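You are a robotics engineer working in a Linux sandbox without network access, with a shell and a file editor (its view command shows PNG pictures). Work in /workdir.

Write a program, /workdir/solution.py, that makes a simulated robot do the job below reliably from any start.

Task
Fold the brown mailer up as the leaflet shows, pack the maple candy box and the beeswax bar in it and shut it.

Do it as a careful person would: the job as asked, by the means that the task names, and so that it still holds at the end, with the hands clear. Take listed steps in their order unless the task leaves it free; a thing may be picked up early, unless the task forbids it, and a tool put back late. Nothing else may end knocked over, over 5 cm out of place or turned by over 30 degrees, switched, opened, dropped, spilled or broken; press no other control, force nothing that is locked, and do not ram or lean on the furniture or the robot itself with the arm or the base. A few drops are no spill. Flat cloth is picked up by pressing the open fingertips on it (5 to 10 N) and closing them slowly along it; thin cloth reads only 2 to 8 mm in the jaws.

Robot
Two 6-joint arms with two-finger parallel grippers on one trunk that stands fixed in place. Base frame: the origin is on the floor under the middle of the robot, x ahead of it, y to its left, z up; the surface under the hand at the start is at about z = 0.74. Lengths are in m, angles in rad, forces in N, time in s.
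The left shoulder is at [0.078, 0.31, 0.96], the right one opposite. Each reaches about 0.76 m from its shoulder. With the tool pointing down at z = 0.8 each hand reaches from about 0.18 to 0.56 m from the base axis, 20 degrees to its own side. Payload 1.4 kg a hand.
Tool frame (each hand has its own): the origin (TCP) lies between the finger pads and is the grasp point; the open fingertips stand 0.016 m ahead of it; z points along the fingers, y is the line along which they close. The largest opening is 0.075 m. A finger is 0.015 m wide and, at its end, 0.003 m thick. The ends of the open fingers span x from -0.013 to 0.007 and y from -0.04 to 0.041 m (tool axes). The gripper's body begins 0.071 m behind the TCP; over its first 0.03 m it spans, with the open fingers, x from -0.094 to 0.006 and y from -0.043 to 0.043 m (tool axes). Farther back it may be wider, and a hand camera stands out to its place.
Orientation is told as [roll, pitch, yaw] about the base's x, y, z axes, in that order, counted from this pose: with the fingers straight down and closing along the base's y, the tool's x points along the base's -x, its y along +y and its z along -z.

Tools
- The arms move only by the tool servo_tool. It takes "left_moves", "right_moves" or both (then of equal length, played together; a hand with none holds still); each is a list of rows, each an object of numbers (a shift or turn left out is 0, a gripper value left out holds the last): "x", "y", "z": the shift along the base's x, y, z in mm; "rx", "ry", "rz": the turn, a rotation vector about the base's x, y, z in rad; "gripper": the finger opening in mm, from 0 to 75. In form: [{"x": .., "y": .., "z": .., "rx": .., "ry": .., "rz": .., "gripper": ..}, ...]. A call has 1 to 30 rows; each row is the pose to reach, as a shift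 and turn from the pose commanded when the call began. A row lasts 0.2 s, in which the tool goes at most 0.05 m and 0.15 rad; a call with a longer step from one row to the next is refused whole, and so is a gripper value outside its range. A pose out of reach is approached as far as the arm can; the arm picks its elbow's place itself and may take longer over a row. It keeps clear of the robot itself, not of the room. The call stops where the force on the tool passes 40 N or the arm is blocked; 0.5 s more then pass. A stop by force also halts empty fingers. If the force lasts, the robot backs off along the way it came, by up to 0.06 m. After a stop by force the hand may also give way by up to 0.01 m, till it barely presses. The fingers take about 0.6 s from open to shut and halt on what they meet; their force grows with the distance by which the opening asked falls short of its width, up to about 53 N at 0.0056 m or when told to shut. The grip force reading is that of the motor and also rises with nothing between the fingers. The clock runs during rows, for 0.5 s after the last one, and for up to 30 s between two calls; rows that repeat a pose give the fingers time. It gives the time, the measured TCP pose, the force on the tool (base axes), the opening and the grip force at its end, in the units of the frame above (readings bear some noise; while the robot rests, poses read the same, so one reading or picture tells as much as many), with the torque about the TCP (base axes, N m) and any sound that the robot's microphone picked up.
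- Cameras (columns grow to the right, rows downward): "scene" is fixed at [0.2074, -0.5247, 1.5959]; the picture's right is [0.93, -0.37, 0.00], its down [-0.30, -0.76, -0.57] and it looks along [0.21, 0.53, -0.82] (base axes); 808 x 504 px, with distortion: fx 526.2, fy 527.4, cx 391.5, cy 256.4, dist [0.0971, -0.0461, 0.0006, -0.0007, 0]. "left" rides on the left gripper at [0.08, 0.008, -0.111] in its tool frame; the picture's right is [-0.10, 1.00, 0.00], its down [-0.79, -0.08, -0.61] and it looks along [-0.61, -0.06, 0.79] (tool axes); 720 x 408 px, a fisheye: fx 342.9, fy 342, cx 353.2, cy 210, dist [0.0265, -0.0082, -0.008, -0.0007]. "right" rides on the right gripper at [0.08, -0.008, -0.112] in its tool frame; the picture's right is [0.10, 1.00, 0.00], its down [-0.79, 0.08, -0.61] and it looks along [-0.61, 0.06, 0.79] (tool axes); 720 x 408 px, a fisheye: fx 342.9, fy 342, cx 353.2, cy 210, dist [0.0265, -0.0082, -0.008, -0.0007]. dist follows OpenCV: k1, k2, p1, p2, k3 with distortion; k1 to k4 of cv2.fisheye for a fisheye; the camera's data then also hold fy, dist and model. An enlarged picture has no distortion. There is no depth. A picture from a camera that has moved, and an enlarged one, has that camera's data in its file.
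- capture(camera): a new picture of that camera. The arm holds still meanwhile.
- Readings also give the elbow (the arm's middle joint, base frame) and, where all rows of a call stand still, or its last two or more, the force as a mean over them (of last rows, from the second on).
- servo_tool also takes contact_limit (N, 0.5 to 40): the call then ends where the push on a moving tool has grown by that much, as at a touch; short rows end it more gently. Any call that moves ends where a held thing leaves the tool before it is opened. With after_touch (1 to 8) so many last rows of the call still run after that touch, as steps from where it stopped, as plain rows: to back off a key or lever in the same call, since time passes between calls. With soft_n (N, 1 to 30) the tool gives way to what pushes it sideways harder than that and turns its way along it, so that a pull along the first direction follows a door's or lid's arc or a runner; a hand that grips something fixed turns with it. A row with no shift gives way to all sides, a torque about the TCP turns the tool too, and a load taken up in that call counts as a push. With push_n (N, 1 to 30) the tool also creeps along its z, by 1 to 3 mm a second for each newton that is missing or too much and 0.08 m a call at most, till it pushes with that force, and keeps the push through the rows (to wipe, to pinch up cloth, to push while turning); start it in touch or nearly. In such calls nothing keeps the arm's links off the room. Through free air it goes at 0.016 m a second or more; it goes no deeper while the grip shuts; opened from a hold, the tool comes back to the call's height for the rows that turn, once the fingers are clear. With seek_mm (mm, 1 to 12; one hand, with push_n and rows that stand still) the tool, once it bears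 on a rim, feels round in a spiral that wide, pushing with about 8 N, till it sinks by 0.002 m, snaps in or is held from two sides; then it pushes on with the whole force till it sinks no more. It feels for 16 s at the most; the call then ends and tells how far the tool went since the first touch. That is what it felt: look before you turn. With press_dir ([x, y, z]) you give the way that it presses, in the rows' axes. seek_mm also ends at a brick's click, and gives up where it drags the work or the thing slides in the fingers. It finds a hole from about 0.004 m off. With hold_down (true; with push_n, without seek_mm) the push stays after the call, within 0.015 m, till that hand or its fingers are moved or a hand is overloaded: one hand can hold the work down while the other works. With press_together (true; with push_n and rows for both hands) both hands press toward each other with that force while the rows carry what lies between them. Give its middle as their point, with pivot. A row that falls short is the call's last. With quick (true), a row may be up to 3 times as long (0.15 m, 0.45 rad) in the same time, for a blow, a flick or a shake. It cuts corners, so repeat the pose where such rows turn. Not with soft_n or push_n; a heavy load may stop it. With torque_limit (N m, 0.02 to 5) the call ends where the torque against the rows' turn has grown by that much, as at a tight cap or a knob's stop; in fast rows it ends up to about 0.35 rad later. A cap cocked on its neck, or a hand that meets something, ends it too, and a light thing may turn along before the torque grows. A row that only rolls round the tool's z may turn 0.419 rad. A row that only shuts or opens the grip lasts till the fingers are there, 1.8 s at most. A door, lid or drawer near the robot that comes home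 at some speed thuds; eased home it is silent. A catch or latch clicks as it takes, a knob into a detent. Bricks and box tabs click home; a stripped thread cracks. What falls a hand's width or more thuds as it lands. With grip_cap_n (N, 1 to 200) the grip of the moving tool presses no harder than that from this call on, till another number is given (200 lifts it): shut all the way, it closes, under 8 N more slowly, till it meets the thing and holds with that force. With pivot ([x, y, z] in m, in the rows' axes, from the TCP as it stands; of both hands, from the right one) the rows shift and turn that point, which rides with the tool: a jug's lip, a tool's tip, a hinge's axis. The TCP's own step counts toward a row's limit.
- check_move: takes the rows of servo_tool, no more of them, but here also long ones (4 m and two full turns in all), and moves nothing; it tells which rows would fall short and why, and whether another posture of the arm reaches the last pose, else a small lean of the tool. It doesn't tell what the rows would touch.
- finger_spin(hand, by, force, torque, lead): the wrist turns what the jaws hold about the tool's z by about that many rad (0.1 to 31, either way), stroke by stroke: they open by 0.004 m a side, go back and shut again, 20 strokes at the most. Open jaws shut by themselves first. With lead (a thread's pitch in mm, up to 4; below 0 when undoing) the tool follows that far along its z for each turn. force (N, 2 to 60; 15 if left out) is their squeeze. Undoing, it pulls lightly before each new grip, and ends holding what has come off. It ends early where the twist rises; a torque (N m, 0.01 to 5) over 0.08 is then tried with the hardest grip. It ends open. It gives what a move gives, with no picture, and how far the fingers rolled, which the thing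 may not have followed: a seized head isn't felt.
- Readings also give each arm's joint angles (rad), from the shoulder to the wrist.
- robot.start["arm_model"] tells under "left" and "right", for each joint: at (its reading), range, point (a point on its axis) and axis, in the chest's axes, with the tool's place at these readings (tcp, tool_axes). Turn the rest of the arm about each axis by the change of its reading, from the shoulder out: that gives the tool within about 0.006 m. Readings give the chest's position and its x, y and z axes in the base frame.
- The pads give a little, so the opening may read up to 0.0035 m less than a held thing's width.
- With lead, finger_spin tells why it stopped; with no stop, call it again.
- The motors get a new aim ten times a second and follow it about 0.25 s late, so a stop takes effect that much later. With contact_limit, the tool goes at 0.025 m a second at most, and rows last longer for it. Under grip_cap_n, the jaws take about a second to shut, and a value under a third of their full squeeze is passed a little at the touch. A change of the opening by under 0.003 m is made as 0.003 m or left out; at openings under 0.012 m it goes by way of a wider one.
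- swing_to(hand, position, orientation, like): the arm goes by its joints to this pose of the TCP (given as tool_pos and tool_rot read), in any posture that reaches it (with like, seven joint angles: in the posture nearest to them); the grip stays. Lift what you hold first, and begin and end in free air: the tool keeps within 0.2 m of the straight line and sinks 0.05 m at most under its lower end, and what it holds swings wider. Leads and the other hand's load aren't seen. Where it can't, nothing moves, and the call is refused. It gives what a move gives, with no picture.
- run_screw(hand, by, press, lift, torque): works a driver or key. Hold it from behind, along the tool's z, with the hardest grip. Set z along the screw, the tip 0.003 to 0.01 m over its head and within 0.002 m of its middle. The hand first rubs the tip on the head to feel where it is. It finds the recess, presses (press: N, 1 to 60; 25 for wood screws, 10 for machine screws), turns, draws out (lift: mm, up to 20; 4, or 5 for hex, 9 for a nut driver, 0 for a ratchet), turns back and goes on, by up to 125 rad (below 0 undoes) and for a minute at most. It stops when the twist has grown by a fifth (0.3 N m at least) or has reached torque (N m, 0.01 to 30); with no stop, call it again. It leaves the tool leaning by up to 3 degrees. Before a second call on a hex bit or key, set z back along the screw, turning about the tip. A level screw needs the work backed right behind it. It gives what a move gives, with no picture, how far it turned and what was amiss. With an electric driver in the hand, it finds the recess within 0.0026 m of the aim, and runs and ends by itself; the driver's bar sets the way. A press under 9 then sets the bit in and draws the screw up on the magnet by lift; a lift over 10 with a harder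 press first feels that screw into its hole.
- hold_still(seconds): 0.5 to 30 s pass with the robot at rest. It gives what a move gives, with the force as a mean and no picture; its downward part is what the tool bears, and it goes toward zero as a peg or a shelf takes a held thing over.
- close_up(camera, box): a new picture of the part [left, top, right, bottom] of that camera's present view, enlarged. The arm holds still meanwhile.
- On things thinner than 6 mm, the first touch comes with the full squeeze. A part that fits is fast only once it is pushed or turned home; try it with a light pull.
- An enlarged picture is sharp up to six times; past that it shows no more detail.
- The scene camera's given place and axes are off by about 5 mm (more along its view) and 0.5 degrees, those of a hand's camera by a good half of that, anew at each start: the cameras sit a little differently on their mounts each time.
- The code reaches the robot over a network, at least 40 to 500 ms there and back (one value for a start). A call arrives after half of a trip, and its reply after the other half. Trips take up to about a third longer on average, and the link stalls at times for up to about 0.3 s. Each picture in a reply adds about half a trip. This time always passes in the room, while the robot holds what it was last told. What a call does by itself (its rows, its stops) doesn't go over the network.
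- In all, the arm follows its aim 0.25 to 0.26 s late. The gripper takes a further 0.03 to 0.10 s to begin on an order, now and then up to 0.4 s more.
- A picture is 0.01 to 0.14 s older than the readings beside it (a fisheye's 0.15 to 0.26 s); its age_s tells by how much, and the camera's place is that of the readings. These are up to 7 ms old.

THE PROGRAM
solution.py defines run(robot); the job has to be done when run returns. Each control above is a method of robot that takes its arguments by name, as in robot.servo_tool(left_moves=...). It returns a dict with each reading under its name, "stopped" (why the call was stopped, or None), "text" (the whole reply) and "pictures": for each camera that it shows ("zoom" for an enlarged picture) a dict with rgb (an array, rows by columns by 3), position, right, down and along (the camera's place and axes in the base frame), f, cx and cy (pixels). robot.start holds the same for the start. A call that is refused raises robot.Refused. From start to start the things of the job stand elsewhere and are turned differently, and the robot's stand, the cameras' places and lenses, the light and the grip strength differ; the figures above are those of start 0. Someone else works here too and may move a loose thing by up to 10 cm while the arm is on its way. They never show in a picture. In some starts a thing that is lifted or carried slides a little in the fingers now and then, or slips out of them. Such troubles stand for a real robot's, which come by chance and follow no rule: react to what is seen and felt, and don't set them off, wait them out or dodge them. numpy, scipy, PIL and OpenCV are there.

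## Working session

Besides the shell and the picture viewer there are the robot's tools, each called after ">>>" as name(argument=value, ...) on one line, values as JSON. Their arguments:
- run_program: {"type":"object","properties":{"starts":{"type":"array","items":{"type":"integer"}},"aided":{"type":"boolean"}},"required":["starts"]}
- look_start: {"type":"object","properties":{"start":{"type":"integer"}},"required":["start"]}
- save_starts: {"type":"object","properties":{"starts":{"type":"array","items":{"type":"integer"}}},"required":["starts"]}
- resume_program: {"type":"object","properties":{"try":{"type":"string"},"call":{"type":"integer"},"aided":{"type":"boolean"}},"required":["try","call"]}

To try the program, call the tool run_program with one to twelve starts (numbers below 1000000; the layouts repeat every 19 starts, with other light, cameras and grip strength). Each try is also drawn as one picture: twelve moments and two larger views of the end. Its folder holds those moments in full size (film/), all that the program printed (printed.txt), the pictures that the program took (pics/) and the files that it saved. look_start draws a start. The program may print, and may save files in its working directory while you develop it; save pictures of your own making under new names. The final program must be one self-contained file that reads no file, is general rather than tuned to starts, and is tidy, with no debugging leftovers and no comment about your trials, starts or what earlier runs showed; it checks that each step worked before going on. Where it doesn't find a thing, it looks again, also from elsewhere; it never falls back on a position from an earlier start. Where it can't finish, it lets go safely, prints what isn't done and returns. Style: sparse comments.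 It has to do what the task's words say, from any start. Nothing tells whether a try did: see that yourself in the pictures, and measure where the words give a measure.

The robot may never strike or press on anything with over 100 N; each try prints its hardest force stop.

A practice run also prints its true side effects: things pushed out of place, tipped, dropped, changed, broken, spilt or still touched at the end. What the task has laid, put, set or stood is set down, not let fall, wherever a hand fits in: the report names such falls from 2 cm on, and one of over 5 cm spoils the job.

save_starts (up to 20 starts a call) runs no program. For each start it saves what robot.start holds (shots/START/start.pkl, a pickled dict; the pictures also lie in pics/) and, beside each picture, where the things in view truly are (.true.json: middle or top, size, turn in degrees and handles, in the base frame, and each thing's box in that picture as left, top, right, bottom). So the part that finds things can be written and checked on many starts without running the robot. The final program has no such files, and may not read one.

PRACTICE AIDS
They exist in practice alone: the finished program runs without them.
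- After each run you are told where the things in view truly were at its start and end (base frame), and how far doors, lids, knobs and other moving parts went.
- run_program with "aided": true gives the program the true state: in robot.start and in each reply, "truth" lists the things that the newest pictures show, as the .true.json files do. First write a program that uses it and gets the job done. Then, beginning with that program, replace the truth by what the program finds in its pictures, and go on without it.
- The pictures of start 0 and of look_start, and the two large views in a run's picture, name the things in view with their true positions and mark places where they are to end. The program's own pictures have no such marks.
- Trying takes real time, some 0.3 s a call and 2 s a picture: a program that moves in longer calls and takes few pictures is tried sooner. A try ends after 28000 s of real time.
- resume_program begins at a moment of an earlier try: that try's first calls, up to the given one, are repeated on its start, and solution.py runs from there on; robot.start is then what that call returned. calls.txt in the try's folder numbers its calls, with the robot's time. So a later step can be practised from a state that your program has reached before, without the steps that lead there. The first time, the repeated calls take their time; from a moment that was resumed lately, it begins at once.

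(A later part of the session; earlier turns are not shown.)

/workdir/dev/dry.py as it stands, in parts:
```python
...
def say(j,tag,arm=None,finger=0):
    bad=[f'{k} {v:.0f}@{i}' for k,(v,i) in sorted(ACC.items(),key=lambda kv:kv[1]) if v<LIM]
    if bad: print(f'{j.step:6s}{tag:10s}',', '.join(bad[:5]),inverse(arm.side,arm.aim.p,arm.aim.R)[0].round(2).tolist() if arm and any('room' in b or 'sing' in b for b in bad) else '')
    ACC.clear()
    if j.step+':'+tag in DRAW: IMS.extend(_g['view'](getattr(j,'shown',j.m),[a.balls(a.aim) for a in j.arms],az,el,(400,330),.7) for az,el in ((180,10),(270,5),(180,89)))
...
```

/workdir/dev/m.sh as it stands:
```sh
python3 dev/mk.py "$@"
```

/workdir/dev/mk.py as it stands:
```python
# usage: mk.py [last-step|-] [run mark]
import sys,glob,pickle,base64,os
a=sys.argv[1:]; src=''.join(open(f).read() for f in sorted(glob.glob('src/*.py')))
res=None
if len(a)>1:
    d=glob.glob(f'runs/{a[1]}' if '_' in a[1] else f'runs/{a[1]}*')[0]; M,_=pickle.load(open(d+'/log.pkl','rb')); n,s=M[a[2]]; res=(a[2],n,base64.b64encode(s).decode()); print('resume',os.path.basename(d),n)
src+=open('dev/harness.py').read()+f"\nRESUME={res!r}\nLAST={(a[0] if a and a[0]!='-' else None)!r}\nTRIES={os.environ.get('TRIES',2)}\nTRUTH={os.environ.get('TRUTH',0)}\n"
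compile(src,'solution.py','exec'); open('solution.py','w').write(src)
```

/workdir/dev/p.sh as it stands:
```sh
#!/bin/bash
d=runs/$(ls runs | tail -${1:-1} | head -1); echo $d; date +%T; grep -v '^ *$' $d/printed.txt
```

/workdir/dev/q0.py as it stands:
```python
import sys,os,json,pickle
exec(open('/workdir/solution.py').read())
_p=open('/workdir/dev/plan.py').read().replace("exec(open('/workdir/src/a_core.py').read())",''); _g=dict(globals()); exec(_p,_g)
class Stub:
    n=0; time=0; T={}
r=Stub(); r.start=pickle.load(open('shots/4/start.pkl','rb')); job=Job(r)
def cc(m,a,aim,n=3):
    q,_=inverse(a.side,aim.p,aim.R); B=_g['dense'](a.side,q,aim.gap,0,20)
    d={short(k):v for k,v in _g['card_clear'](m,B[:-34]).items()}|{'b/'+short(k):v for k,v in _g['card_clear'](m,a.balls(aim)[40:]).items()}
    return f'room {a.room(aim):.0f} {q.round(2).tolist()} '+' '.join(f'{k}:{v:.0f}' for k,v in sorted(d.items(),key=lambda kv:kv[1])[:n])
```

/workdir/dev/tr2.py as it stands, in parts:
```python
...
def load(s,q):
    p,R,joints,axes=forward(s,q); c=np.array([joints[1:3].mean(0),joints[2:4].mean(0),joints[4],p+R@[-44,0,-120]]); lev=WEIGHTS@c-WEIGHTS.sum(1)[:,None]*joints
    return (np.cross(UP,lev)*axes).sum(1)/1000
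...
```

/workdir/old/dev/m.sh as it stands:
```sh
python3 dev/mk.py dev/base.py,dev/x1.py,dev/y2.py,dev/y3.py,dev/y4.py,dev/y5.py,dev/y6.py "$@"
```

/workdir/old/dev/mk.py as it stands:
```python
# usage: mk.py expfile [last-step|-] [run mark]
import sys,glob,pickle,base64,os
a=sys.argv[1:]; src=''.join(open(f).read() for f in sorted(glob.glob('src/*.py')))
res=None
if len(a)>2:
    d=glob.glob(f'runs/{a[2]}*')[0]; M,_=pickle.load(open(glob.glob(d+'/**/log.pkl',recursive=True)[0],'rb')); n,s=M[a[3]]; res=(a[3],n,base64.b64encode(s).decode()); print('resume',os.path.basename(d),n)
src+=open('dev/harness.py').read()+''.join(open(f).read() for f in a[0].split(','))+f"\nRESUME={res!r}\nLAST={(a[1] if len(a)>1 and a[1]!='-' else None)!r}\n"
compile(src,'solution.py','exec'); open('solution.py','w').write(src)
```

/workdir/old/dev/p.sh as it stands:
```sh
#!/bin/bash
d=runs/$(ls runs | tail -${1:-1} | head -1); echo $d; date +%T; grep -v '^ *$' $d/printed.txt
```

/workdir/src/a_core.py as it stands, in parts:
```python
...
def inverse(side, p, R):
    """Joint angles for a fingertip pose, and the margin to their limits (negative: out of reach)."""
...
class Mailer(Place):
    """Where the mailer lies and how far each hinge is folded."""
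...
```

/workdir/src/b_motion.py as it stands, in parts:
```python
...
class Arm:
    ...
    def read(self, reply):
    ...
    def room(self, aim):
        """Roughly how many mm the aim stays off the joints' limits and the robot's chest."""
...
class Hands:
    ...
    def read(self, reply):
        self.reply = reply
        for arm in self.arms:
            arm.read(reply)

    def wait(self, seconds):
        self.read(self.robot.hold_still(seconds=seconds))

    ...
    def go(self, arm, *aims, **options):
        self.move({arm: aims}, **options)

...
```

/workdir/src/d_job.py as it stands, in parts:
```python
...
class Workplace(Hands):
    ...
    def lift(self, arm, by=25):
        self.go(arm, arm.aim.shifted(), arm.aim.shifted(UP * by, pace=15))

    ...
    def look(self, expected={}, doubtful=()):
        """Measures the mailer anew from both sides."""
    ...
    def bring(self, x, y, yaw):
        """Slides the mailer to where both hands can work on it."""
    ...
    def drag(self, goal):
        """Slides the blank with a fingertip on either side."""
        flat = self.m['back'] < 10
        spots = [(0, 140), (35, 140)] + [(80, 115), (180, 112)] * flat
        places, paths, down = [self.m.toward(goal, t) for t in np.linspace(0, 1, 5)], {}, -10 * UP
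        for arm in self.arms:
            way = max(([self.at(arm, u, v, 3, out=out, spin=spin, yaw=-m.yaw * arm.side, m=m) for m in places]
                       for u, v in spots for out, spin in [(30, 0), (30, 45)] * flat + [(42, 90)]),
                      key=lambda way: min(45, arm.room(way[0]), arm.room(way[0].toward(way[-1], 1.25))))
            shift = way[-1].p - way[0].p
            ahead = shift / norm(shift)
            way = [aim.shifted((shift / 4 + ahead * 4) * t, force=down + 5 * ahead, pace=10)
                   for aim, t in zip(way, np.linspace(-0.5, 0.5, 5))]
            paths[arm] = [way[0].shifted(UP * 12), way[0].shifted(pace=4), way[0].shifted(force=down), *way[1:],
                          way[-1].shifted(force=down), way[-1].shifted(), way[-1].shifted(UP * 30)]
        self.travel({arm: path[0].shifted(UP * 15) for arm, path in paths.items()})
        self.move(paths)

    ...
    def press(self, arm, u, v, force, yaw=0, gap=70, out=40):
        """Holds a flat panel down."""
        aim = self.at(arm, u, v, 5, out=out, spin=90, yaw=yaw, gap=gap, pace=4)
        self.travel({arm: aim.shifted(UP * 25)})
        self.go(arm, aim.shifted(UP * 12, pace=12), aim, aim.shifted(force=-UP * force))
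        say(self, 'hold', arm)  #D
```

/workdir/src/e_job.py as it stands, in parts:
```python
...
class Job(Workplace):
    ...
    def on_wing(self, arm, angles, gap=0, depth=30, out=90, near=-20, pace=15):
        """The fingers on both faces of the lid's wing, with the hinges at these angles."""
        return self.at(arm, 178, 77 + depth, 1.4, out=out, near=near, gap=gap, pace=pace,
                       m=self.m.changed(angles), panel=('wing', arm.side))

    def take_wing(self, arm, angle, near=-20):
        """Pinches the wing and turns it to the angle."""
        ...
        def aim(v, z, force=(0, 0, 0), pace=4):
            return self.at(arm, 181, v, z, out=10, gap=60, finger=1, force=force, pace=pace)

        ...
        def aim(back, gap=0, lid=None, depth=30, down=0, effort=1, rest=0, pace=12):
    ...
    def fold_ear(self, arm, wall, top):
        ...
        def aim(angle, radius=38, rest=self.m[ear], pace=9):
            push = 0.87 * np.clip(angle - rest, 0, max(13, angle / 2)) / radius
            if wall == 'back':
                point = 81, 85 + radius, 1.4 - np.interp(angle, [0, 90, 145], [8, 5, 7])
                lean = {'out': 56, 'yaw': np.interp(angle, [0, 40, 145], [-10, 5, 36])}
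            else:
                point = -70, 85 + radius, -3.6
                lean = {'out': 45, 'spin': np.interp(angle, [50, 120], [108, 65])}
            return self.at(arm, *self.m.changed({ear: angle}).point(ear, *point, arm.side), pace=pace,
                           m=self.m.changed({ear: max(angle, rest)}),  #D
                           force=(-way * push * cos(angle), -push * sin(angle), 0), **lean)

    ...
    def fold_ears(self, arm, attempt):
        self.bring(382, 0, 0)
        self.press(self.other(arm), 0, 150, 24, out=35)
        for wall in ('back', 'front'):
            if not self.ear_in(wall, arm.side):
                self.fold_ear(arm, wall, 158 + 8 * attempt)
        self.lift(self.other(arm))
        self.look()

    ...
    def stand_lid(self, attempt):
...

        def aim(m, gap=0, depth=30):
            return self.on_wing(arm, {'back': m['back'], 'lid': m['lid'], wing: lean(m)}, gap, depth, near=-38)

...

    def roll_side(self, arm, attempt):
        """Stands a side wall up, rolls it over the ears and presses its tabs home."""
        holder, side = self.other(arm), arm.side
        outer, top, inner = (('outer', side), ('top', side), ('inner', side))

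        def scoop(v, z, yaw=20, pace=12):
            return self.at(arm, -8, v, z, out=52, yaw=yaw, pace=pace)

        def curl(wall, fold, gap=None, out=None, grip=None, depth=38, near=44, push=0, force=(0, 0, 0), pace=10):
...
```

```bash
cd /workdir; for s in 4 0 1 2; do echo "--- $s"; grep -v '^ *$' runs/083_start$s/printed.txt | cut -c1-190; done
```

```text
--- 4
cal 24 0.81 0.61
gauge [419.   20.    1.4  -5.5  -0.5]
far 720.0 [np.float64(0.7), np.float64(1.2)]
 44    55s = cal      | 419,20,0,18d,t0 
   item maple err 0.9 near 15 out 0 at [544.4 253.5] off [-1. -0.] 1
 48    66s grip       l [185.7 185.2   1.1] e[-1.3 -0.2 -3.9] F[ 0.7 -0.1  3.4] g53 | 419,20,0,18d,t0 
 53    75s = parkC    | 419,20,0,18d,t0 
   item beesw err 2.0 near 15 out 0 at [ 484.7 -340.9] off [1.3 1.1] -1
 57    86s grip       r [-46.7 353.1   3.7] e[-1.3  0.7 -1.3] F[0.4 0.  2.5] g40 | 419,20,0,18d,t0 
 62    95s = parkB    | 419,20,0,18d,t0 
 65   109s moved      | 316,13,1,-11d,t0 
 73   129s moved      | 324,16,1,-15d,t0 
 82   148s hold       l [174.8  30.    3.1] e[-3.2  0.  -1.9] F[-0.7  0.7 25.6] g69 | 324,16,1,-15d,t0 
 83   151s touch      r [178.2 128.3   0.3] e[-2.9 -2.9  0.4] F[1.2 4.  0.7] g60 | 324,16,1,-15d,t0 
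 84   155s lift       r [178.1 109.2  41.6] e[-2.9  8.2 -7.6] F[-1.5  7.   3.9] g60 | 324,16,1,-15d,t0 Rw=50
 95   179s hold       l [-34.3  21.8   1.7] e[-9.3 -3.2 -3.3] F[-3.9  3.5 34.3] g56 | 324,16,0,-15d,t0 Rw=24
 96   182s pinch      r [180.1  95.9  26.1] e[2.1 0.4 1.1] F[ 1.5 -0.1  1.2] g2 | 324,16,0,-15d,t0 Rw=51
 97   188s down       r [ 38.9 108.5 121. ] e[9.8 2.2 4.1] F[ 0.6  7.3 14.2] g2 | 324,16,0,-15d,t0 back=108 lid=-16 Rw=-11
103   206s held       r [ 11.  106.5  96.7] e[3.9 0.6 2.9] F[-0.4 -0.6  8. ] g2 | 325,18,1,-15d,t0 back=146? lid=-55 Lbe=-23 Rbe=-23 Rw=-15
111   219s = back     | 325,21,1,-17d,t0 back=81? lid=-27 Lbe=-10 Rbe=-10 Rw=-2
FAILED front '] > 16, self.tip_forward, 3, self.recover)
    ~~~~~^^^^^^^^^^^^^^^^^^^^^^^^^^^^^^^^^^^^^^^^^^^^^^^^^^^^^^^^^^^^^^^^^
  File "solution.py", line 40, in retry
    action(attempt)
    ~~~~~~^^^^^^^^^
  File "solution.py", line 917, in tip_forward
    self.bring(385, 0, 0)
    ~~~~~~~~~~^^^^^^^^^^^
  File "solution.py", line 768, in bring
    (self.tow if self.m['front'] > 65 else self.drag)(goal)
    ~~~~~~~~~~~~~~~~~~~~~~~~~~~~~~~~~~~~~~~~~~~~~~~~~^^^^^^
  File "solution.py", line 776, in drag
    spots = [(0, 140), (35, 140)] + [(80, 115), (180, 112)] * flat
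                                    ~~~~~~~~~~~~~~~~~~~~~~~~^~~~~~
TypeError: can't multiply sequence by non-int of type 'numpy.bool'
111   219s failed     | 325,21,1,-17d,t0 
real 245
--- 0
cal 22 0.65 0.5
gauge [299.  -36.   -2.8  -2.6   0.2]
far 652.0 [np.float64(0.7), np.float64(0.7)]
 47    59s = cal      | 299,-36,0,-9d,t0 
   item maple err 0.6 near 15 out 0 at [563.9 170.2] off [ 0.6 -2.3] 0
 51    70s grip       l [224.9 250.    1.5] e[-1.9  2.4 -3.5] F[ 1.2 -0.5  1.4] g53 | 299,-36,0,-9d,t0 
 56    79s = parkC    | 299,-36,0,-9d,t0 
   item beesw err 1.7 near 15 out 0 at [ 347.2 -327.1] off [-2.2 -0.7] -1
 60    89s grip       r [ 90.7 274.3   3.4] e[ 1.2  0.3 -1.6] F[0.2 0.1 0.2] g40 | 299,-36,0,-9d,t0 
 65    97s = parkB    | 299,-36,0,-9d,t0 
 67   108s moved      | 335,22,1,-16d,t0 
 76   127s hold       l [175.   27.9   3.9] e[-3.  -2.1 -1.1] F[-1.5  0.1 25.4] g69 | 335,22,1,-16d,t0 
 77   131s touch      r [177.8 131.8  -0.4] e[-3.2  0.5 -0.5] F[ 2.5  4.  -0.1] g61 | 335,22,1,-16d,t0 
 78   134s lift       r [178.3 100.5  49.1] e[-2.7 -0.4  0.3] F[-2.9  6.   4.7] g60 | 335,22,1,-16d,t0 Rw=66
 89   160s hold       l [-28.8  26.6   3.3] e[-3.8  1.6 -1.7] F[-2.3  1.1 28. ] g55 | 335,21,0,-16d,t0 Rw=32
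 90   163s pinch      r [178.1  95.8  23. ] e[ 0.1  0.3 -2. ] F[ 3.  -1.4 -0.7] g2 | 335,21,0,-16d,t0 Rw=52
 91   168s down       r [ 38.  104.4 121.8] e[ 9.  -1.8  4.8] F[ 0.6  3.8 13.7] g2 | 335,21,0,-16d,t0 back=107 lid=-15 Rw=-13
 98   188s held       r [  8.4 105.   96.9] e[ 1.3 -1.   3.1] F[-0.4 -0.9  7.1] g2 | 334,21,1,-16d,t0 back=145? lid=-55 Lbe=-23 Rbe=-23 Rw=-16
106   201s = back     | 333,21,0,-16d,t0 back=81 lid=-25 Lbe=-9 Rbe=-9 Rw=-2
108   214s moved      | 388,5,1,-5d,t0 back=78?
117   232s hold       l [-78.7  27.7   7. ] e[-0.7 -2.3  2. ] F[-0.4 -0.8 16.4] g20 | 389,5,1,-5d,t0 
119   238s take wing  r [ 92.6 100.7 121.6] e[ 1.1 -0.8  0. ] F[ 2.6 -0.3 -1.5] g2 | 390,6,2,-5d,t1 back=75 Rw=35
   tight right room 4@9 arms 128@9 [0.61, -0.5, 3.03, -0.71, 1.35, -0.2]
120   244s up         r [-67.  110.5 174.9] e[ 5.9  9.  -5.7] F[ 3.6  0.2 -1.9] g2 | 361,-6,36,-14d,t41 front=41 back=90 lid=-31 Lo=4 Rw=28
132   272s hold       l [17.8 59.8  2.4] e[-2.2 -0.2 -2.6] F[-0.   0.5 27.8] g9 | 407,19,0,-15d,t0 front=20 back=81 lid=-24 Lo=1 Rw=5?
134   277s low        r [-120.2   44.2    4.7] e[-0.1 -0.8  0.9] F[-0.9  1.3  1.3] g0 | 407,19,0,-15d,t0 
136   293s held       r [-5.5 47.  22.6] e[ 9.3  2.  -8.4] F[-5.  -1.2  9.5] g0 | 408,18,0,-14d,t0 front=159 Lfe=-73 Rfe=-73
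144   309s = front    | 408,18,0,-14d,t0 front=95 Lfe=-41 Rfe=-41
147   321s take front l [-51.4  44.6  33.8] e[-0.  -0.4 -0.5] F[ 0.4 -0.5  1.7] g2 | 408,19,1,-14d,t0 
149   326s moved      | 385,4,0,0d,t0 front=88 back=79
157   342s hold       l [ -3.4 151.8   2.1] e[-3.4  1.8 -2.9] F[-1.   1.1 27.5] g69 | 385,4,1,1d,t0 
160   358s held back  r [44.1 53.7 34.6] e[5.3 1.3 2.8] F[-1.7  0.7  1.1] g0 | 385,4,1,1d,t0 back=62 Rbe=145
164   379s held front r [-42.8  51.1  17.5] e[-7.  -0.5 -0.6] F[ 2.2 -0.4 -2. ] g0 | 385,4,1,1d,t0 front=83 Rfe=169 Rbe=85
172   392s = earsR    | 386,4,1,1d,t0 Rfe=100
174   400s hold       r [ -3.4 150.3   3. ] e[-3.4  0.3 -2. ] F[ 0.7  0.2 26.8] g69 | 386,4,1,1d,t0 
177   415s held back  l [52.9 55.3 36.8] e[4.5 2.9 1.8] F[-2.1  1.5  1.9] g0 | 386,4,1,1d,t0 back=53 Lbe=143
181   436s held front l [-42.4  51.1  18.6] e[-5.2 -0.6 -1. ] F[ 2.2  0.2 -0.8] g0 | 386,4,1,1d,t0 front=85 back=60 Lfe=167 Lbe=84
189   450s = earsL    | 386,4,1,1d,t0 Lfe=98
191   457s hold       l [-12.6 146.    3.9] e[-4.6 -1.  -1.1] F[-0.7  1.1 27.2] g59 | 386,4,1,1d,t0 
   tight right room -62@2 arms 175@0 [0.09, 1.42, 0.24, 1.54, 0.8, -0.73]
   TROUBLE the right arm cannot reach
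   RETRY stand_lid 1
202   481s hold       l [-12.2 147.    4.3] e[-4.2 -0.  -0.7] F[ 0.1 -0.  26.9] g61 | 386,4,1,1d,t0 
   tight right room -62@2 arms 175@0 [0.09, 1.42, 0.24, 1.54, 0.8, -0.73]
   TROUBLE the right arm cannot reach
FAILED stand the right arm cannot reach
211   497s failed     | 386,4,1,1d,t0 
real 560
--- 1
cal 23 0.79 0.57
gauge [337.   -4.    0.6  -5.1   0.6]
far 636.0 [np.float64(2.7), np.float64(0.9)]
 47    66s = cal      | 337,-4,0,-17d,t0 
   item maple err 1.1 near 0 out 0 at [322.9 372.8] off [1.4 1. ] 1
 51    76s grip       l [-125.5  357.5    5.6] e[ 0.2 -0.1  0.6] F[ 0.2 -0.2  0.4] g53 | 337,-4,0,-17d,t0 
 56    85s = parkC    | 337,-4,0,-17d,t0 
   item beesw err 1.5 near 0 out 0 at [ 573.1 -389.8] off [-3.5 -3.2] 0
 60    98s grip       r [334.9 301.8  -0.4] e[-1.4 -2.2 -5.4] F[-0.8 -0.1  2.1] g40 | 337,-4,0,-17d,t0 Rt=-4?
 65   109s = parkB    | 337,-4,0,-17d,t0 
 67   119s moved      | 328,16,1,-14d,t0 Rt=5?
 76   140s hold       l [174.3  25.    2.5] e[-3.7 -5.  -2.5] F[-1.8  0.1 25.4] g69 | 328,16,1,-14d,t0 Rt=0
 77   144s touch      r [178.  131.5  -0. ] e[-3.1  0.8 -0.2] F[ 1.6  3.2 -0.7] g60 | 328,16,1,-14d,t0 
 78   147s lift       r [178.7 105.9  47. ] e[-2.   5.5 -2. ] F[-3.1  7.1  4.4] g59 | 328,16,1,-14d,t0 Rw=60
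 89   173s hold       l [-37.3  17.5   1.4] e[-12.3  -7.5  -3.6] F[-1.7 -1.8 26.4] g56 | 329,15,0,-14d,t0 Rw=29
 90   176s pinch      r [179.8  96.   22.9] e[ 1.8  0.5 -2.2] F[ 3.5 -0.6 -0.1] g2 | 329,15,0,-14d,t0 Rw=52
 91   182s down       r [ 38.  104.1 125.5] e[ 8.9 -2.2  8.6] F[-0.3  1.1 14.9] g2 | 329,15,0,-14d,t0 back=107 lid=-14 Rw=-13
 99   204s held       r [  6.6 102.3  98.4] e[-0.5 -3.7  4.5] F[-0.4 -0.6  6.7] g2 | 328,16,1,-14d,t0 back=148? lid=-57 Lbe=-31 Rbe=-31 Rw=-16
107   217s = back     | 328,12,0,-14d,t0 back=82? lid=-31 Lbe=-15 Rbe=-15 Rw=-1
FAILED front '] > 16, self.tip_forward, 3, self.recover)
    ~~~~~^^^^^^^^^^^^^^^^^^^^^^^^^^^^^^^^^^^^^^^^^^^^^^^^^^^^^^^^^^^^^^^^^
  File "solution.py", line 40, in retry
    action(attempt)
    ~~~~~~^^^^^^^^^
  File "solution.py", line 917, in tip_forward
    self.bring(385, 0, 0)
    ~~~~~~~~~~^^^^^^^^^^^
  File "solution.py", line 768, in bring
    (self.tow if self.m['front'] > 65 else self.drag)(goal)
    ~~~~~~~~~~~~~~~~~~~~~~~~~~~~~~~~~~~~~~~~~~~~~~~~~^^^^^^
  File "solution.py", line 776, in drag
    spots = [(0, 140), (35, 140)] + [(80, 115), (180, 112)] * flat
                                    ~~~~~~~~~~~~~~~~~~~~~~~~^~~~~~
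TypeError: can't multiply sequence by non-int of type 'numpy.bool'
107   217s failed     | 328,12,0,-14d,t0 
real 231
--- 2
cal 22 0.64 0.48
gauge [301.  -56.    2.1   0.6  -0.3]
far 608.0 [np.float64(1.3), np.float64(1.4)]
 44    56s = cal      | 301,-56,0,24d,t0 
   item maple err 1.4 near 15 out 0 at [443.6 217.5] off [-0.7 -0.4] 0
 48    66s grip       l [232.6 194.4   3.4] e[-0.  -0.1 -1.6] F[0.4 0.2 1.6] g53 | 301,-56,0,24d,t0 
 53    75s = parkC    | 301,-56,0,24d,t0 Lt=-3?
   item beesw err 5.5 near 15 out 0 at [ 453.4 -390.8] off [1.8 0.3] 0
   item beesw err 1.8 near 15 out 0 at [ 454.5 -390.9] off [2.9 0.2] 0
 65    96s grip       r [ -1.2 367.5   3.6] e[ 0.3  2.7 -1.4] F[-0.4  0.7  0.1] g40 | 301,-56,0,24d,t0 Lt=0
 70   103s = parkB    | 301,-56,0,24d,t0 
 72   117s moved      | 298,-2,1,-14d,t0 
 81   135s hold       l [172.7  30.6   0.7] e[-5.3  0.6 -4.3] F[-3.9  0.9 25.8] g69 | 298,-2,1,-14d,t0 
 82   138s touch      r [179.2 129.1   0.1] e[-1.9 -2.1 -0. ] F[ 2.5  2.8 -0.8] g60 | 298,-2,1,-14d,t0 
 83   142s lift       r [178.7 105.2  45.3] e[-2.2  4.4 -3.7] F[-2.   6.7  4.1] g60 | 298,-2,1,-14d,t0 Rw=56
 94   166s hold       l [-28.2  26.6   2.8] e[-3.2  1.6 -2.2] F[ 0.7  0.5 27. ] g56 | 298,-3,0,-14d,t0 Rw=27
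 95   170s pinch      r [177.7  95.5  24.8] e[-0.3  0.  -0.2] F[-1.7  0.5  1.5] g2 | 298,-3,0,-14d,t0 Rw=51
 96   176s down       r [ 38.1 107.6 120.6] e[9.1 1.3 3.7] F[ 1.9  6.8 16.7] g2 | 297,-3,0,-15d,t0 back=108 lid=-16 Rw=-12
102   193s held       r [  8.7 107.   95.5] e[1.5 1.1 1.6] F[-0.1 -0.8  7.2] g2 | 297,-2,1,-14d,t1 back=145? lid=-56 Lbe=-22 Rbe=-22 Rw=-15
110   207s = back     | 296,-1,0,-15d,t0 back=81 lid=-27 Lbe=-9 Rbe=-9 Rw=-2
113   221s moved      | 379,3,1,-5d,t0 back=76
122   239s hold       l [-75.8  26.4   7. ] e[ 2.2 -3.6  2. ] F[-0.   0.7 17.3] g20 | 382,2,1,-3d,t0 
124   245s take wing  r [100.4 100.7 119.7] e[ 1.4 -0.9  0.9] F[ 2.8 -0.7 -0.8] g2 | 383,2,2,-3d,t1 front=2 back=72 Rw=35
125   252s up         r [-59.3 107.7 185.6] e[7.2 6.1 0.4] F[ 2.8  2.  -0.7] g2 | 357,-5,40,-9d,t46 front=46 back=84 lid=-35 Lo=3 Rw=32
137   280s hold       l [15.9 61.5  1.2] e[-4.1  1.5 -3.8] F[-0.3 -0.4 28.4] g10 | 396,13,0,-9d,t0 front=22 back=78 lid=-25 Lo=1 Rw=8?
139   284s low        r [-121.4   47.5    4.5] e[-1.4  2.5 -1.9] F[-1.6  0.8  1.1] g0 | 396,13,0,-9d,t0 
141   300s held       r [-16.5  46.8  34.9] e[-1.7  1.8  3.9] F[-8.8  3.4 21. ] g0 | 397,13,0,-9d,t0 front=141 Lfe=-13 Rfe=-13
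149   316s = front    | 397,13,0,-9d,t0 front=84 Lfe=-1 Rfe=-1
152   328s take front l [-57.8  45.4  33.1] e[-0.3  0.4 -1.1] F[ 0.3 -0.5  0.6] g2 | 396,12,1,-9d,t0 
154   333s moved      | 381,-4,0,0d,t0 
162   349s hold       l [ -3.2 154.1   1.2] e[-3.2  4.1 -3.8] F[-1.2  1.6 28.2] g69 | 381,-4,1,0d,t0 
165   365s held back  r [44.5 54.4 34. ] e[4.7 2.  1.7] F[-1.6  1.2  0.6] g0 | 381,-4,1,0d,t0 back=62 Rbe=144
169   386s held front r [-43.6  50.9  19.1] e[-6.6 -0.7 -0.3] F[ 2.9  0.4 -0.3] g0 | 381,-4,1,0d,t0 front=74 Rfe=165 Rbe=84
177   398s = earsR    | 381,-4,1,0d,t0 Rfe=98
179   406s hold       r [ -3.2 151.3   2.3] e[-3.2  1.3 -2.7] F[-0.  -0.3 26. ] g69 | 381,-4,1,0d,t0 
182   421s held back  l [52.1 52.7 38. ] e[3.4 0.3 3. ] F[-1.5  0.5  1.2] g0 | 381,-4,1,0d,t0 back=56 Lbe=150
186   441s held front l [-45.5  51.4  22.2] e[-5.1 -0.2  0.1] F[ 2.3  0.5 -0.5] g0 | 381,-4,1,0d,t0 front=75 back=60 Lfe=167 Lbe=88
194   454s = earsL    | 381,-4,1,0d,t0 Lfe=99
196   462s hold       l [-11.6 146.6   2.4] e[-3.6 -0.4 -2.6] F[-0.   1.  27.3] g62 | 381,-4,1,0d,t0 
   tight right room -54@2 arms 174@0 [0.07, 1.42, 0.24, 1.54, 0.79, -0.72]
   TROUBLE the right arm cannot reach
   RETRY stand_lid 1
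207   486s hold       l [-11.9 145.8   3.2] e[-3.9 -1.2 -1.8] F[ 0.4  0.1 26. ] g59 | 381,-3,1,0d,t0 
   tight right room -52@2 arms 175@0 [0.07, 1.42, 0.24, 1.54, 0.79, -0.72]
   TROUBLE the right arm cannot reach
FAILED stand the right arm cannot reach
216   501s failed     | 380,-3,1,0d,t0 
real 580
```

```bash
cd /workdir && cat > dev/q1.py <<'E'
exec(open('/workdir/dev/q0.py').read())
a=job.right; w=('wing',-1)
for near in (-20,-26,-32):
  for b,l,wg in ((55,-28,30),(55,-28,45),(55,-28,15),(70,-15,20),(85,0,0),(95,15,-16),(95,25,-18),(89,1,-5)):
    s=[]
    for x,y,yaw in ((382,0,0),(395,10,5),(395,10,-5),(370,-10,5),(370,-10,-5)):
      job.m=Mailer(dict(x=x,y=y,yaw=yaw,back=76,lid=-26,front=76))
      ang={'back':b,'lid':l,w:wg}; aim=job.on_wing(a,ang,near=near); s.append((round(a.room(aim)),round(float(inverse(-1,aim.p,aim.R)[0][4]),2)))
    print(near,b,l,wg,s)
E
python3 dev/q1.py
```

```text
-20 55 -28 30 [(19, 0.61), (-45, 0.61), (45, 0.62), (-6, 0.61), (77, 0.61)]
-20 55 -28 45 [(46, 0.86), (-11, 0.85), (62, 0.87), (29, 0.85), (97, 0.87)]
-20 55 -28 15 [(-41, 0.4), (-115, 0.42), (-4, 0.39), (-75, 0.43), (26, 0.39)]
-20 70 -15 20 [(96, 0.51), (93, 0.5), (103, 0.55), (91, 0.49), (100, 0.53)]
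-20 85 0 0 [(63, 0.35), (62, 0.35), (69, 0.38), (63, 0.35), (66, 0.37)]
-20 95 15 -16 [(15, 0.42), (-15, 0.43), (69, 0.43), (-35, 0.44), (45, 0.42)]
-20 95 25 -18 [(6, 0.46), (-24, 0.46), (58, 0.48), (-44, 0.46), (37, 0.47)]
-20 89 1 -5 [(63, 0.35), (63, 0.35), (66, 0.37), (47, 0.36), (64, 0.35)]
-26 55 -28 30 [(-25, 0.65), (-91, 0.66), (0, 0.64), (-49, 0.66), (35, 0.65)]
-26 55 -28 45 [(3, 0.87), (-56, 0.87), (20, 0.88), (-13, 0.87), (58, 0.87)]
-26 55 -28 15 [(-84, 0.47), (-158, 0.49), (-52, 0.44), (-113, 0.5), (-44, 0.45)]
-26 70 -15 20 [(108, 0.58), (64, 0.57), (113, 0.6), (96, 0.57), (111, 0.59)]
-26 85 0 0 [(85, 0.46), (83, 0.45), (90, 0.48), (83, 0.45), (87, 0.47)]
-26 95 15 -16 [(44, 0.52), (17, 0.52), (88, 0.55), (0, 0.52), (70, 0.53)]
-26 95 25 -18 [(36, 0.56), (9, 0.55), (78, 0.6), (-8, 0.55), (62, 0.58)]
-26 89 1 -5 [(84, 0.46), (84, 0.45), (87, 0.47), (70, 0.46), (86, 0.46)]
-32 55 -28 30 [(-68, 0.69), (-136, 0.71), (-45, 0.68), (-90, 0.72), (-26, 0.69)]
-32 55 -28 45 [(-39, 0.89), (-101, 0.9), (-23, 0.89), (-55, 0.9), (17, 0.89)]
-32 55 -28 15 [(-123, 0.54), (-197, 0.56), (-95, 0.51), (-149, 0.58), (-68, 0.52)]
-32 70 -15 20 [(89, 0.65), (32, 0.64), (110, 0.66), (67, 0.64), (124, 0.65)]
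-32 85 0 0 [(106, 0.56), (104, 0.56), (110, 0.59), (104, 0.56), (108, 0.58)]
-32 95 15 -16 [(65, 0.63), (41, 0.62), (102, 0.66), (27, 0.62), (89, 0.65)]
-32 95 25 -18 [(58, 0.68), (33, 0.65), (94, 0.73), (20, 0.64), (82, 0.71)]
-32 89 1 -5 [(105, 0.56), (102, 0.56), (109, 0.58), (87, 0.56), (107, 0.57)]
```

```bash
cd /workdir && python3 - <<'E'
p='src/d_job.py'; s=open(p).read()
s=s.replace("flat = self.m['back'] < 10","flat = int(self.m['back'] < 10)")
open(p,'w').write(s)
p='src/e_job.py'; s=open(p).read()
a=s.index("        def aim(m, gap=0, depth=30):\n            return self.on_wing(arm, {'back': m['back']"); b=s.index("    def roll_side")
s=s[:a]+'''        def aim(back, lid, near, gap=0, depth=30):
            angles = {'back': back, 'lid': lid, wing: np.interp(back + lid, [30, 92, 106], [38, -6, -26])}
            return self.on_wing(arm, angles, gap, depth, near=near)

        self.bring(382, 0, 0)
        self.press(holder, -8, 147, 24, out=45, gap=60)
        self.take_wing(arm, np.interp(self.m['back'] + self.m['lid'], [30, 90], [38, 15]), -14)
        self.go(arm, *[aim(*angles, -14) for angles in np.linspace([self.m['back'], self.m['lid']], [80, -10], 4)],
                aim(80, -10, -14, 14), aim(80, -10, -14, 14), aim(80, -10, -38, 14), aim(80, -10, -38), rest=3)
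        say(self, 'regrip', arm)  #D
        self.go(arm, *[aim(*angles, -38) for angles in np.linspace([80, -10], [96 + 5 * attempt, 14], 6)])
        self.wait(5)
        say(self, 'forward', arm)  #D
        self.go(arm, aim(89, 1, -38), aim(89, 1, -38, 50), aim(89, 1, -38, 50, 80))
        self.lift(holder)
        self.look({'back': 86, 'lid': 1, wing: -5})

'''+s[b:]
s=s.replace("point = 81, 85 + radius,","point = 71, 85 + radius,")
s=s.replace("158 + 8 * attempt","(158 if wall == 'back' else 152) + 8 * attempt")
open(p,'w').write(s)
E
dev/m.sh - && S=4 LIM=-3 python3 dev/dry.py | grep -E "^(ears|stand)"
```

```text
earsR moved      r:front -5@3 
earsR held front r:Rfe -5@1 
earsL held front l:Lfe -5@1 
```

```bash
cd /workdir && dev/m.sh - 083_start0 front
```

```text
resume 083_start0 144
```

>>> resume_program(try="083_start0", call=144, aided=true)

```text
start 0: the program ran to its end; ended at 874 s after 211 calls; force stops 0; side effects: none; picture: runs/084_start0/film.png
truly, at the start (base frame, m): brown mailer middle [0.299, -0.036, 0.741], turned -99.0 degrees; maple candy box middle [0.567, 0.174, 0.749], turned 167.0 degrees; brown mailer inside top [0.303, -0.036, 0.743], turned -99.0 degrees; beeswax bar middle [0.351, -0.324, 0.748], turned -42.0 degrees; brown mailer right outer wall middle [0.281, -0.154, 0.741], turned to -0.0 degrees (shut 90.0, open 0.0); brown mailer right wall top middle [0.276, -0.189, 0.741], turned to 0.0 degrees (shut 90.0, open 0.0); brown mailer right back ear middle [0.366, -0.156, 0.741], turned to 0.0 degrees (shut 90.0, open 0.0); brown mailer right inner wall middle [0.271, -0.223, 0.741], turned to 0.0 degrees (shut 90.0, open 0.0); brown mailer right front ear middle [0.2, -0.131, 0.741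], turned to -0.0 degrees (shut 90.0, open 0.0); brown mailer back wall middle [0.384, -0.049, 0.741], turned to -0.0 degrees (shut 90.0, open 0.0); brown mailer right lid wing middle [0.452, -0.16, 0.741], turned to 0.0 degrees (shut 90.0, open 0.0); brown mailer front wall middle [0.215, -0.023, 0.741], turned to 0.0 degrees (shut 90.0, open 0.0); brown mailer lid middle [0.467, -0.061, 0.741], turned to -0.0 degrees (shut 90.0, open 0.0); brown mailer left back ear middle [0.399, 0.059, 0.741], turned to 0.0 degrees (shut 90.0, open 0.0); brown mailer left outer wall middle [0.318, 0.083, 0.741], turned to -0.0 degrees (shut 90.0, open 0.0); brown mailer left front ear middle [0.233, 0.084, 0.741], turned to -0.0 degrees (shut 90.0, open 0.0)
truly, at the end (base frame, m): brown mailer right wall top middle [0.403, -0.079, 0.805], turned to 80.7 degrees (shut 90.0, open 0.0); brown mailer left wall top middle [0.403, 0.092, 0.805], turned to 89.5 degrees (shut 90.0, open 0.0); brown mailer right outer wall middle [0.403, -0.082, 0.773], turned to 89.6 degrees (shut 90.0, open 0.0); brown mailer left outer wall middle [0.403, 0.095, 0.773], turned to 89.6 degrees (shut 90.0, open 0.0); brown mailer right inner wall middle [0.403, -0.075, 0.775], turned to 98.5 degrees (shut 90.0, open 0.0); brown mailer right lid wing middle [0.404, -0.07, 0.779], turned to 91.1 degrees (shut 90.0, open 0.0); brown mailer left lid wing middle [0.404, 0.083, 0.779], turned to 90.0 degrees (shut 90.0, open 0.0); brown mailer left inner wall middle [0.403, 0.088, 0.774], turned to 89.9 degrees (shut 90.0, open 0.0); brown mailer front wall middle [0.348, 0.006, 0.773], turned to 89.4 degrees (shut 90.0, open 0.0); brown mailer tuck flap middle [0.351, 0.006, 0.772], turned to 88.1 degrees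 (shut 90.0, open 0.0); brown mailer lid middle [0.403, 0.006, 0.802], turned to 91.5 degrees (shut 90.0, open 0.0)
truly, parts that move: brown mailer right outer wall turns from 90 (shut) to 0 (open) degrees: -0 at the start, -0.1 to 90.4 on the way, 89.6 at the end; brown mailer right wall top turns from 90 (shut) to 0 (open) degrees: 0 at the start, 0 to 98.5 on the way, 80.7 at the end; brown mailer right back ear turns from 90 (shut) to 0 (open) degrees: 0 at the start, -25.2 to 153 on the way, 89.5 at the end; brown mailer right inner wall turns from 90 (shut) to 0 (open) degrees: 0 at the start, 0 to 109.7 on the way, 98.5 at the end; brown mailer right front ear turns from 90 (shut) to 0 (open) degrees: -0 at the start, -72.8 to 161.5 on the way, 89.6 at the end; brown mailer back wall turns from 90 (shut) to 0 (open) degrees: -0 at the start, -0 to 107 on the way, 91 at the end; brown mailer right lid wing turns from 90 (shut) to 0 (open) degrees: 0 at the start, -25.2 to 153.8 on the way, 91.1 at the end; brown mailer front wall turns from 90 (shut) to 0 (open) degrees: 0 at the start, 0 to 159.4 on the way, 89.4 at the end
```

```bash
cd /workdir && dev/p.sh | cut -c1-170
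```

```text
runs/084_start0
14:11:40
147   321s take front l [-51.5  43.5  33.6] e[-0.1 -1.5 -0.7] F[0.8 0.6 2.5] g2 | 408,19,1,-14d,t0 front=95 back=81 lid=-24? Lfe=-41 Lbe=-9 Rfe=-41 Rbe=-9? Rw=5
149   326s moved      | 385,4,0,0d,t0 front=88 back=79
157   342s hold       l [ -2.4 151.7   2.2] e[-2.4  1.7 -2.8] F[ 0.3  1.6 28.2] g69 | 385,4,1,0d,t0 
160   358s held back  r [41.6 53.8 23.5] e[4.7 1.4 1.5] F[-1.5  1.6  2. ] g0 | 385,4,1,0d,t0 back=66 Rbe=153
164   379s held front r [-39.   53.   16.8] e[-6.7 -0.8 -1.4] F[ 2.4  0.8 -0.5] g0 | 385,4,1,0d,t0 front=86 Rfe=162 Rbe=90
172   392s = earsR    | 385,4,1,0d,t0 Rfe=95
174   400s hold       r [ -5.  150.2   2.7] e[-5.   0.2 -2.3] F[-0.8  1.8 26.8] g69 | 385,4,1,0d,t0 
177   415s held back  l [47.9 54.4 29.4] e[5.8 2.  4. ] F[-2.2  0.8  1.8] g0 | 386,4,1,0d,t0 back=60 Lbe=150
181   436s held front l [-36.4  52.6  18.4] e[-3.6 -1.2 -0.3] F[2.7 0.3 0.8] g0 | 386,4,1,0d,t0 Lfe=155 Lbe=88
189   449s = earsL    | 386,4,1,0d,t0 Lfe=92
191   458s hold       l [-12.3 145.2   4. ] e[-4.3 -1.8 -1. ] F[-0.5 -1.  26.7] g59 | 386,4,1,0d,t0 
193   464s take wing  r [121.5  98.7 103.3] e[-2.8 -2.6 -2.8] F[ 2.  -0.4 -1. ] g2 | 386,4,3,0d,t2 Rw=34
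194   469s regrip     r [ 80.2 103.2 128.2] e[-0.8 -3.3  5.7] F[-2.4  0.1  1.2] g2 | 386,4,1,0d,t0 back=84 lid=-15 Rw=9
196   478s forward    r [ 38.4 100.6 131.2] e[-0.5 -3.4  5.3] F[ 1.7 -0.1  1.4] g2 | 386,4,1,0d,t0 back=93? lid=17 Rw=-25
204   492s = stand    | 386,4,1,0d,t0 back=86? lid=3 Rw=-4
209   505s take front r [-57.   45.1  34.6] e[-0.4  0.1  0.3] F[-0.4  0.5  1.9] g2 | 385,4,0,0d,t0 
213   512s set        r [-54.5  43.8  34.4] e[ 1.8 -1.2  0.1] F[ 0.  -0.5 19. ] g2 | 388,4,1,0d,t0 Lo=16 Lt=8 Li=8
214   515s up         l [ 31.1  79.9 111.5] e[ 1.2 -2.   2.4] F[-1.   1.8  0.9] g72 | 388,4,0,0d,t0 Lbe=90 Lo=90
215   518s 102        l [26.1 41.7 56. ] e[-4.2  1.8 -2.3] F[-0.4  1.4  3.5] g68 | 388,4,0,0d,t0 Lt=94 Li=14
216   522s squeezed   l [29.8 79.2 19.1] e[-0.1 -1.3  2.3] F[ 2.9 -7.4  0.4] g9 | 390,5,2,0d,t2 lid=5? Lfe=90 Lt=68 Li=112
   !! 218 ['heard: click, click']
218   526s palm       l [27.6 84.3  9.6] e[-2.4 -0.7 -2.4] F[-3.2  0.7 28.4] g9 | 390,5,0,0d,t0 back=88 lid=3? Lt=91 Li=90
226   543s = rollL    | 389,5,0,0d,t0 
231   556s take front l [-55.5  44.5  33.9] e[-0.2 -0.5 -0.5] F[-0.9 -0.5  1.4] g2 | 388,4,1,0d,t0 
235   564s set        l [-56.7  45.   35. ] e[-0.4 -0.   0.7] F[-0.2  3.  18.9] g2 | 389,6,2,1d,t2 front=88 lid=5? Ro=16 Rt=8 Ri=7
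236   567s up         r [ 28.1  82.5 111.2] e[-1.4  0.7  2.2] F[-0.6  0.8  0.3] g72 | 389,6,2,1d,t2 Ro=90
237   570s 102        r [27.5 41.4 53.1] e[-2.9  1.5 -5.2] F[-0.1  1.1  2.5] g68 | 389,6,1,1d,t0 lid=3? Rt=98 Ri=12
238   574s squeezed   r [30.4 77.3 19.2] e[ 0.6 -2.4  2.2] F[ 2.8 -4.7 -0.5] g11 | 389,7,2,1d,t1 Rfe=90 Rt=70 Ri=108
240   578s palm       r [27.4 82.8  9.6] e[-2.6 -2.2 -2.4] F[-2.1  1.4 28.3] g10 | 389,7,0,1d,t0 
248   595s = rollR    | 389,6,0,1d,t0 Rt=75 Ri=104
   item maple err 0.3 near 25 out 0 at [459.3 409. ] off [ 2. -2.] 0
254   613s grip       l [ 75.6 403.2   3.6] e[-0.5 -0.5 -1.4] F[-1.1 -0.8  2.6] g53 | 389,6,0,1d,t0 
259   624s down       l [-5.8 30.5  9.6] e[-1.8  0.4  0.6] F[-0.4 -0.1  3.7] g53 | 389,6,0,1d,t0 
269   640s = packC    | 389,6,0,1d,t0 
   item beesw err 1.8 near 25 out 0 at [ 456.1 -409.5] off [-3.6 -0.6] 0
275   659s grip       r [ 53.2 416.2   2.9] e[-2.   1.6 -2.1] F[-0.1 -0.3  1.2] g40 | 389,6,0,1d,t0 
280   669s down       r [-5.1 36.3  8.3] e[-1.1  1.3 -0.7] F[-0.7 -0.1  2. ] g40 | 389,6,0,1d,t0 
290   685s = packB    | 389,6,0,1d,t0 lid=1?
292   694s pinch      l [ 58.8 109.8 123.8] e[ 1.1 -0.2 -3.6] F[-0.4  0.4  2.5] g2 | 389,7,1,0d,t0 
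301   717s = wings    | 387,7,0,-1d,t0 Lw=49 Rw=48
   !! 303 ['heard: click, click']
303   725s hold       r [-28.7  81.8  70.5] e[-0.7 -0.2  0.5] F[-2.3  1.8 19.8] g20 | 387,7,0,-1d,t0 Rt=81 Ri=98
306   743s held       l [ 46.2  34.7 125.5] e[-0.9  0.7 -0.2] F[-2.   0.9 -0.5] g24 | 388,7,0,-1d,t0 back=90 lid=-2 Lw=154
314   755s = wingL    | 388,8,0,-1d,t0 Lw=90
316   762s hold       l [-28.8  83.4  68.5] e[-0.8  1.4 -1.5] F[ 1.   4.2 19.3] g20 | 388,8,0,-1d,t0 
319   778s held       r [ 46.1  34.9 127.7] e[0.9 0.9 1.9] F[-2.4  1.2  0.6] g25 | 388,7,0,-1d,t0 Rw=154
327   791s = wingR    | 388,7,0,0d,t0 lid=-3? Rw=91
329   798s hold       l [-24.6  82.3  69.9] e[ 3.4  0.3 -0.1] F[ 0.8  2.7 19.1] g20 | 388,7,0,0d,t0 
331   806s pinch      r [ 59.   13.  196.6] e[-1.7 -2.  -2.6] F[-2.3  1.  -0.2] g2 | 388,7,0,0d,t0 
333   818s held       r [ 80.2  14.4 164.3] e[-1.2 -0.6  2.7] F[-2.5  1.8  2.2] g2 | 388,7,0,0d,t0 back=87 lid=-26 tuck=100
342   836s = tuck     | 388,7,0,0d,t0 back=91? lid=2? tuck=56
345   850s 42 128     r [ -6.9   1.3 101.6] e[-3.2  1.3  1.1] F[ 0.6 -0.6  2.3] g44 | 399,8,0,0d,t0 lid=51 tuck=117
346   852s 69 119     r [-20.3  -3.1  74.4] e[-2.8 -3.1  4.7] F[-1.8  2.   8.6] g51 | 401,7,0,0d,t0 front=90 lid=71 tuck=104
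348   864s held       r [-25.7   6.4  64.9] e[12.7  6.4 -1. ] F[-1.4  2.2 11.3] g75 | 403,5,0,0d,t0 lid=92 tuck=88
355   874s = shut     | 403,6,0,0d,t0 
real 717
```

```bash
cd /workdir && python3 - <<'E'
import pickle
M,L=pickle.load(open('runs/084_start0/log.pkl','rb'))
for n,name,r in L:
    if n==218: print([k for k in r if not k.startswith(('left','right'))], r.get('heard'))
E
ls runs/084_start0/pics | wc -l; N=12 python3 dev/mont.py 4 480 -1 '*'; cat dev/mont.py
```

```text
['stopped', 'text', 'time', 'chest position', 'chest axes', 'heard', 'truth'] click, click
118
runs/084_start0 (1920, 816)
import sys,glob,os
from PIL import Image, ImageDraw
# usage: mont.py ncols width run pattern...
nc=int(sys.argv[1]); w=int(sys.argv[2]); runs=sorted(glob.glob('runs/*'))
a=sys.argv[3]; d=runs[int(a)] if a.startswith('-') else [r for r in runs if os.path.basename(r).startswith(a)][0] if a!='.' else '.'
fs=[]
n0=int(os.environ.get('N',0))
for p in sys.argv[4:]: fs+=sorted(f for f in glob.glob(f'{d}/pics/{p}.png')+(glob.glob(f'{d}/{p}.png')+glob.glob(f'{d}/{p}.jpg') if p!='*' else []) if '/000_' not in f or p.startswith('000'))
fs=fs[-n0:]
ims=[Image.open(f).convert('RGB') for f in fs]
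ims=[i.resize((w,i.height*w//i.width),Image.LANCZOS) for i in ims]
h=max(i.height for i in ims)
W=Image.new('RGB',(w*min(nc,len(ims)),h*((len(ims)+nc-1)//nc)))
for k,i in enumerate(ims):
    ImageDraw.Draw(i).text((2,2),os.path.basename(fs[k])[:-4],fill=(255,255,0),stroke_width=1,stroke_fill=(0,0,0)); W.paste(i,((k%nc)*w,(k//nc)*h))
W.save('dev/a.png'); print(d,W.size)
```

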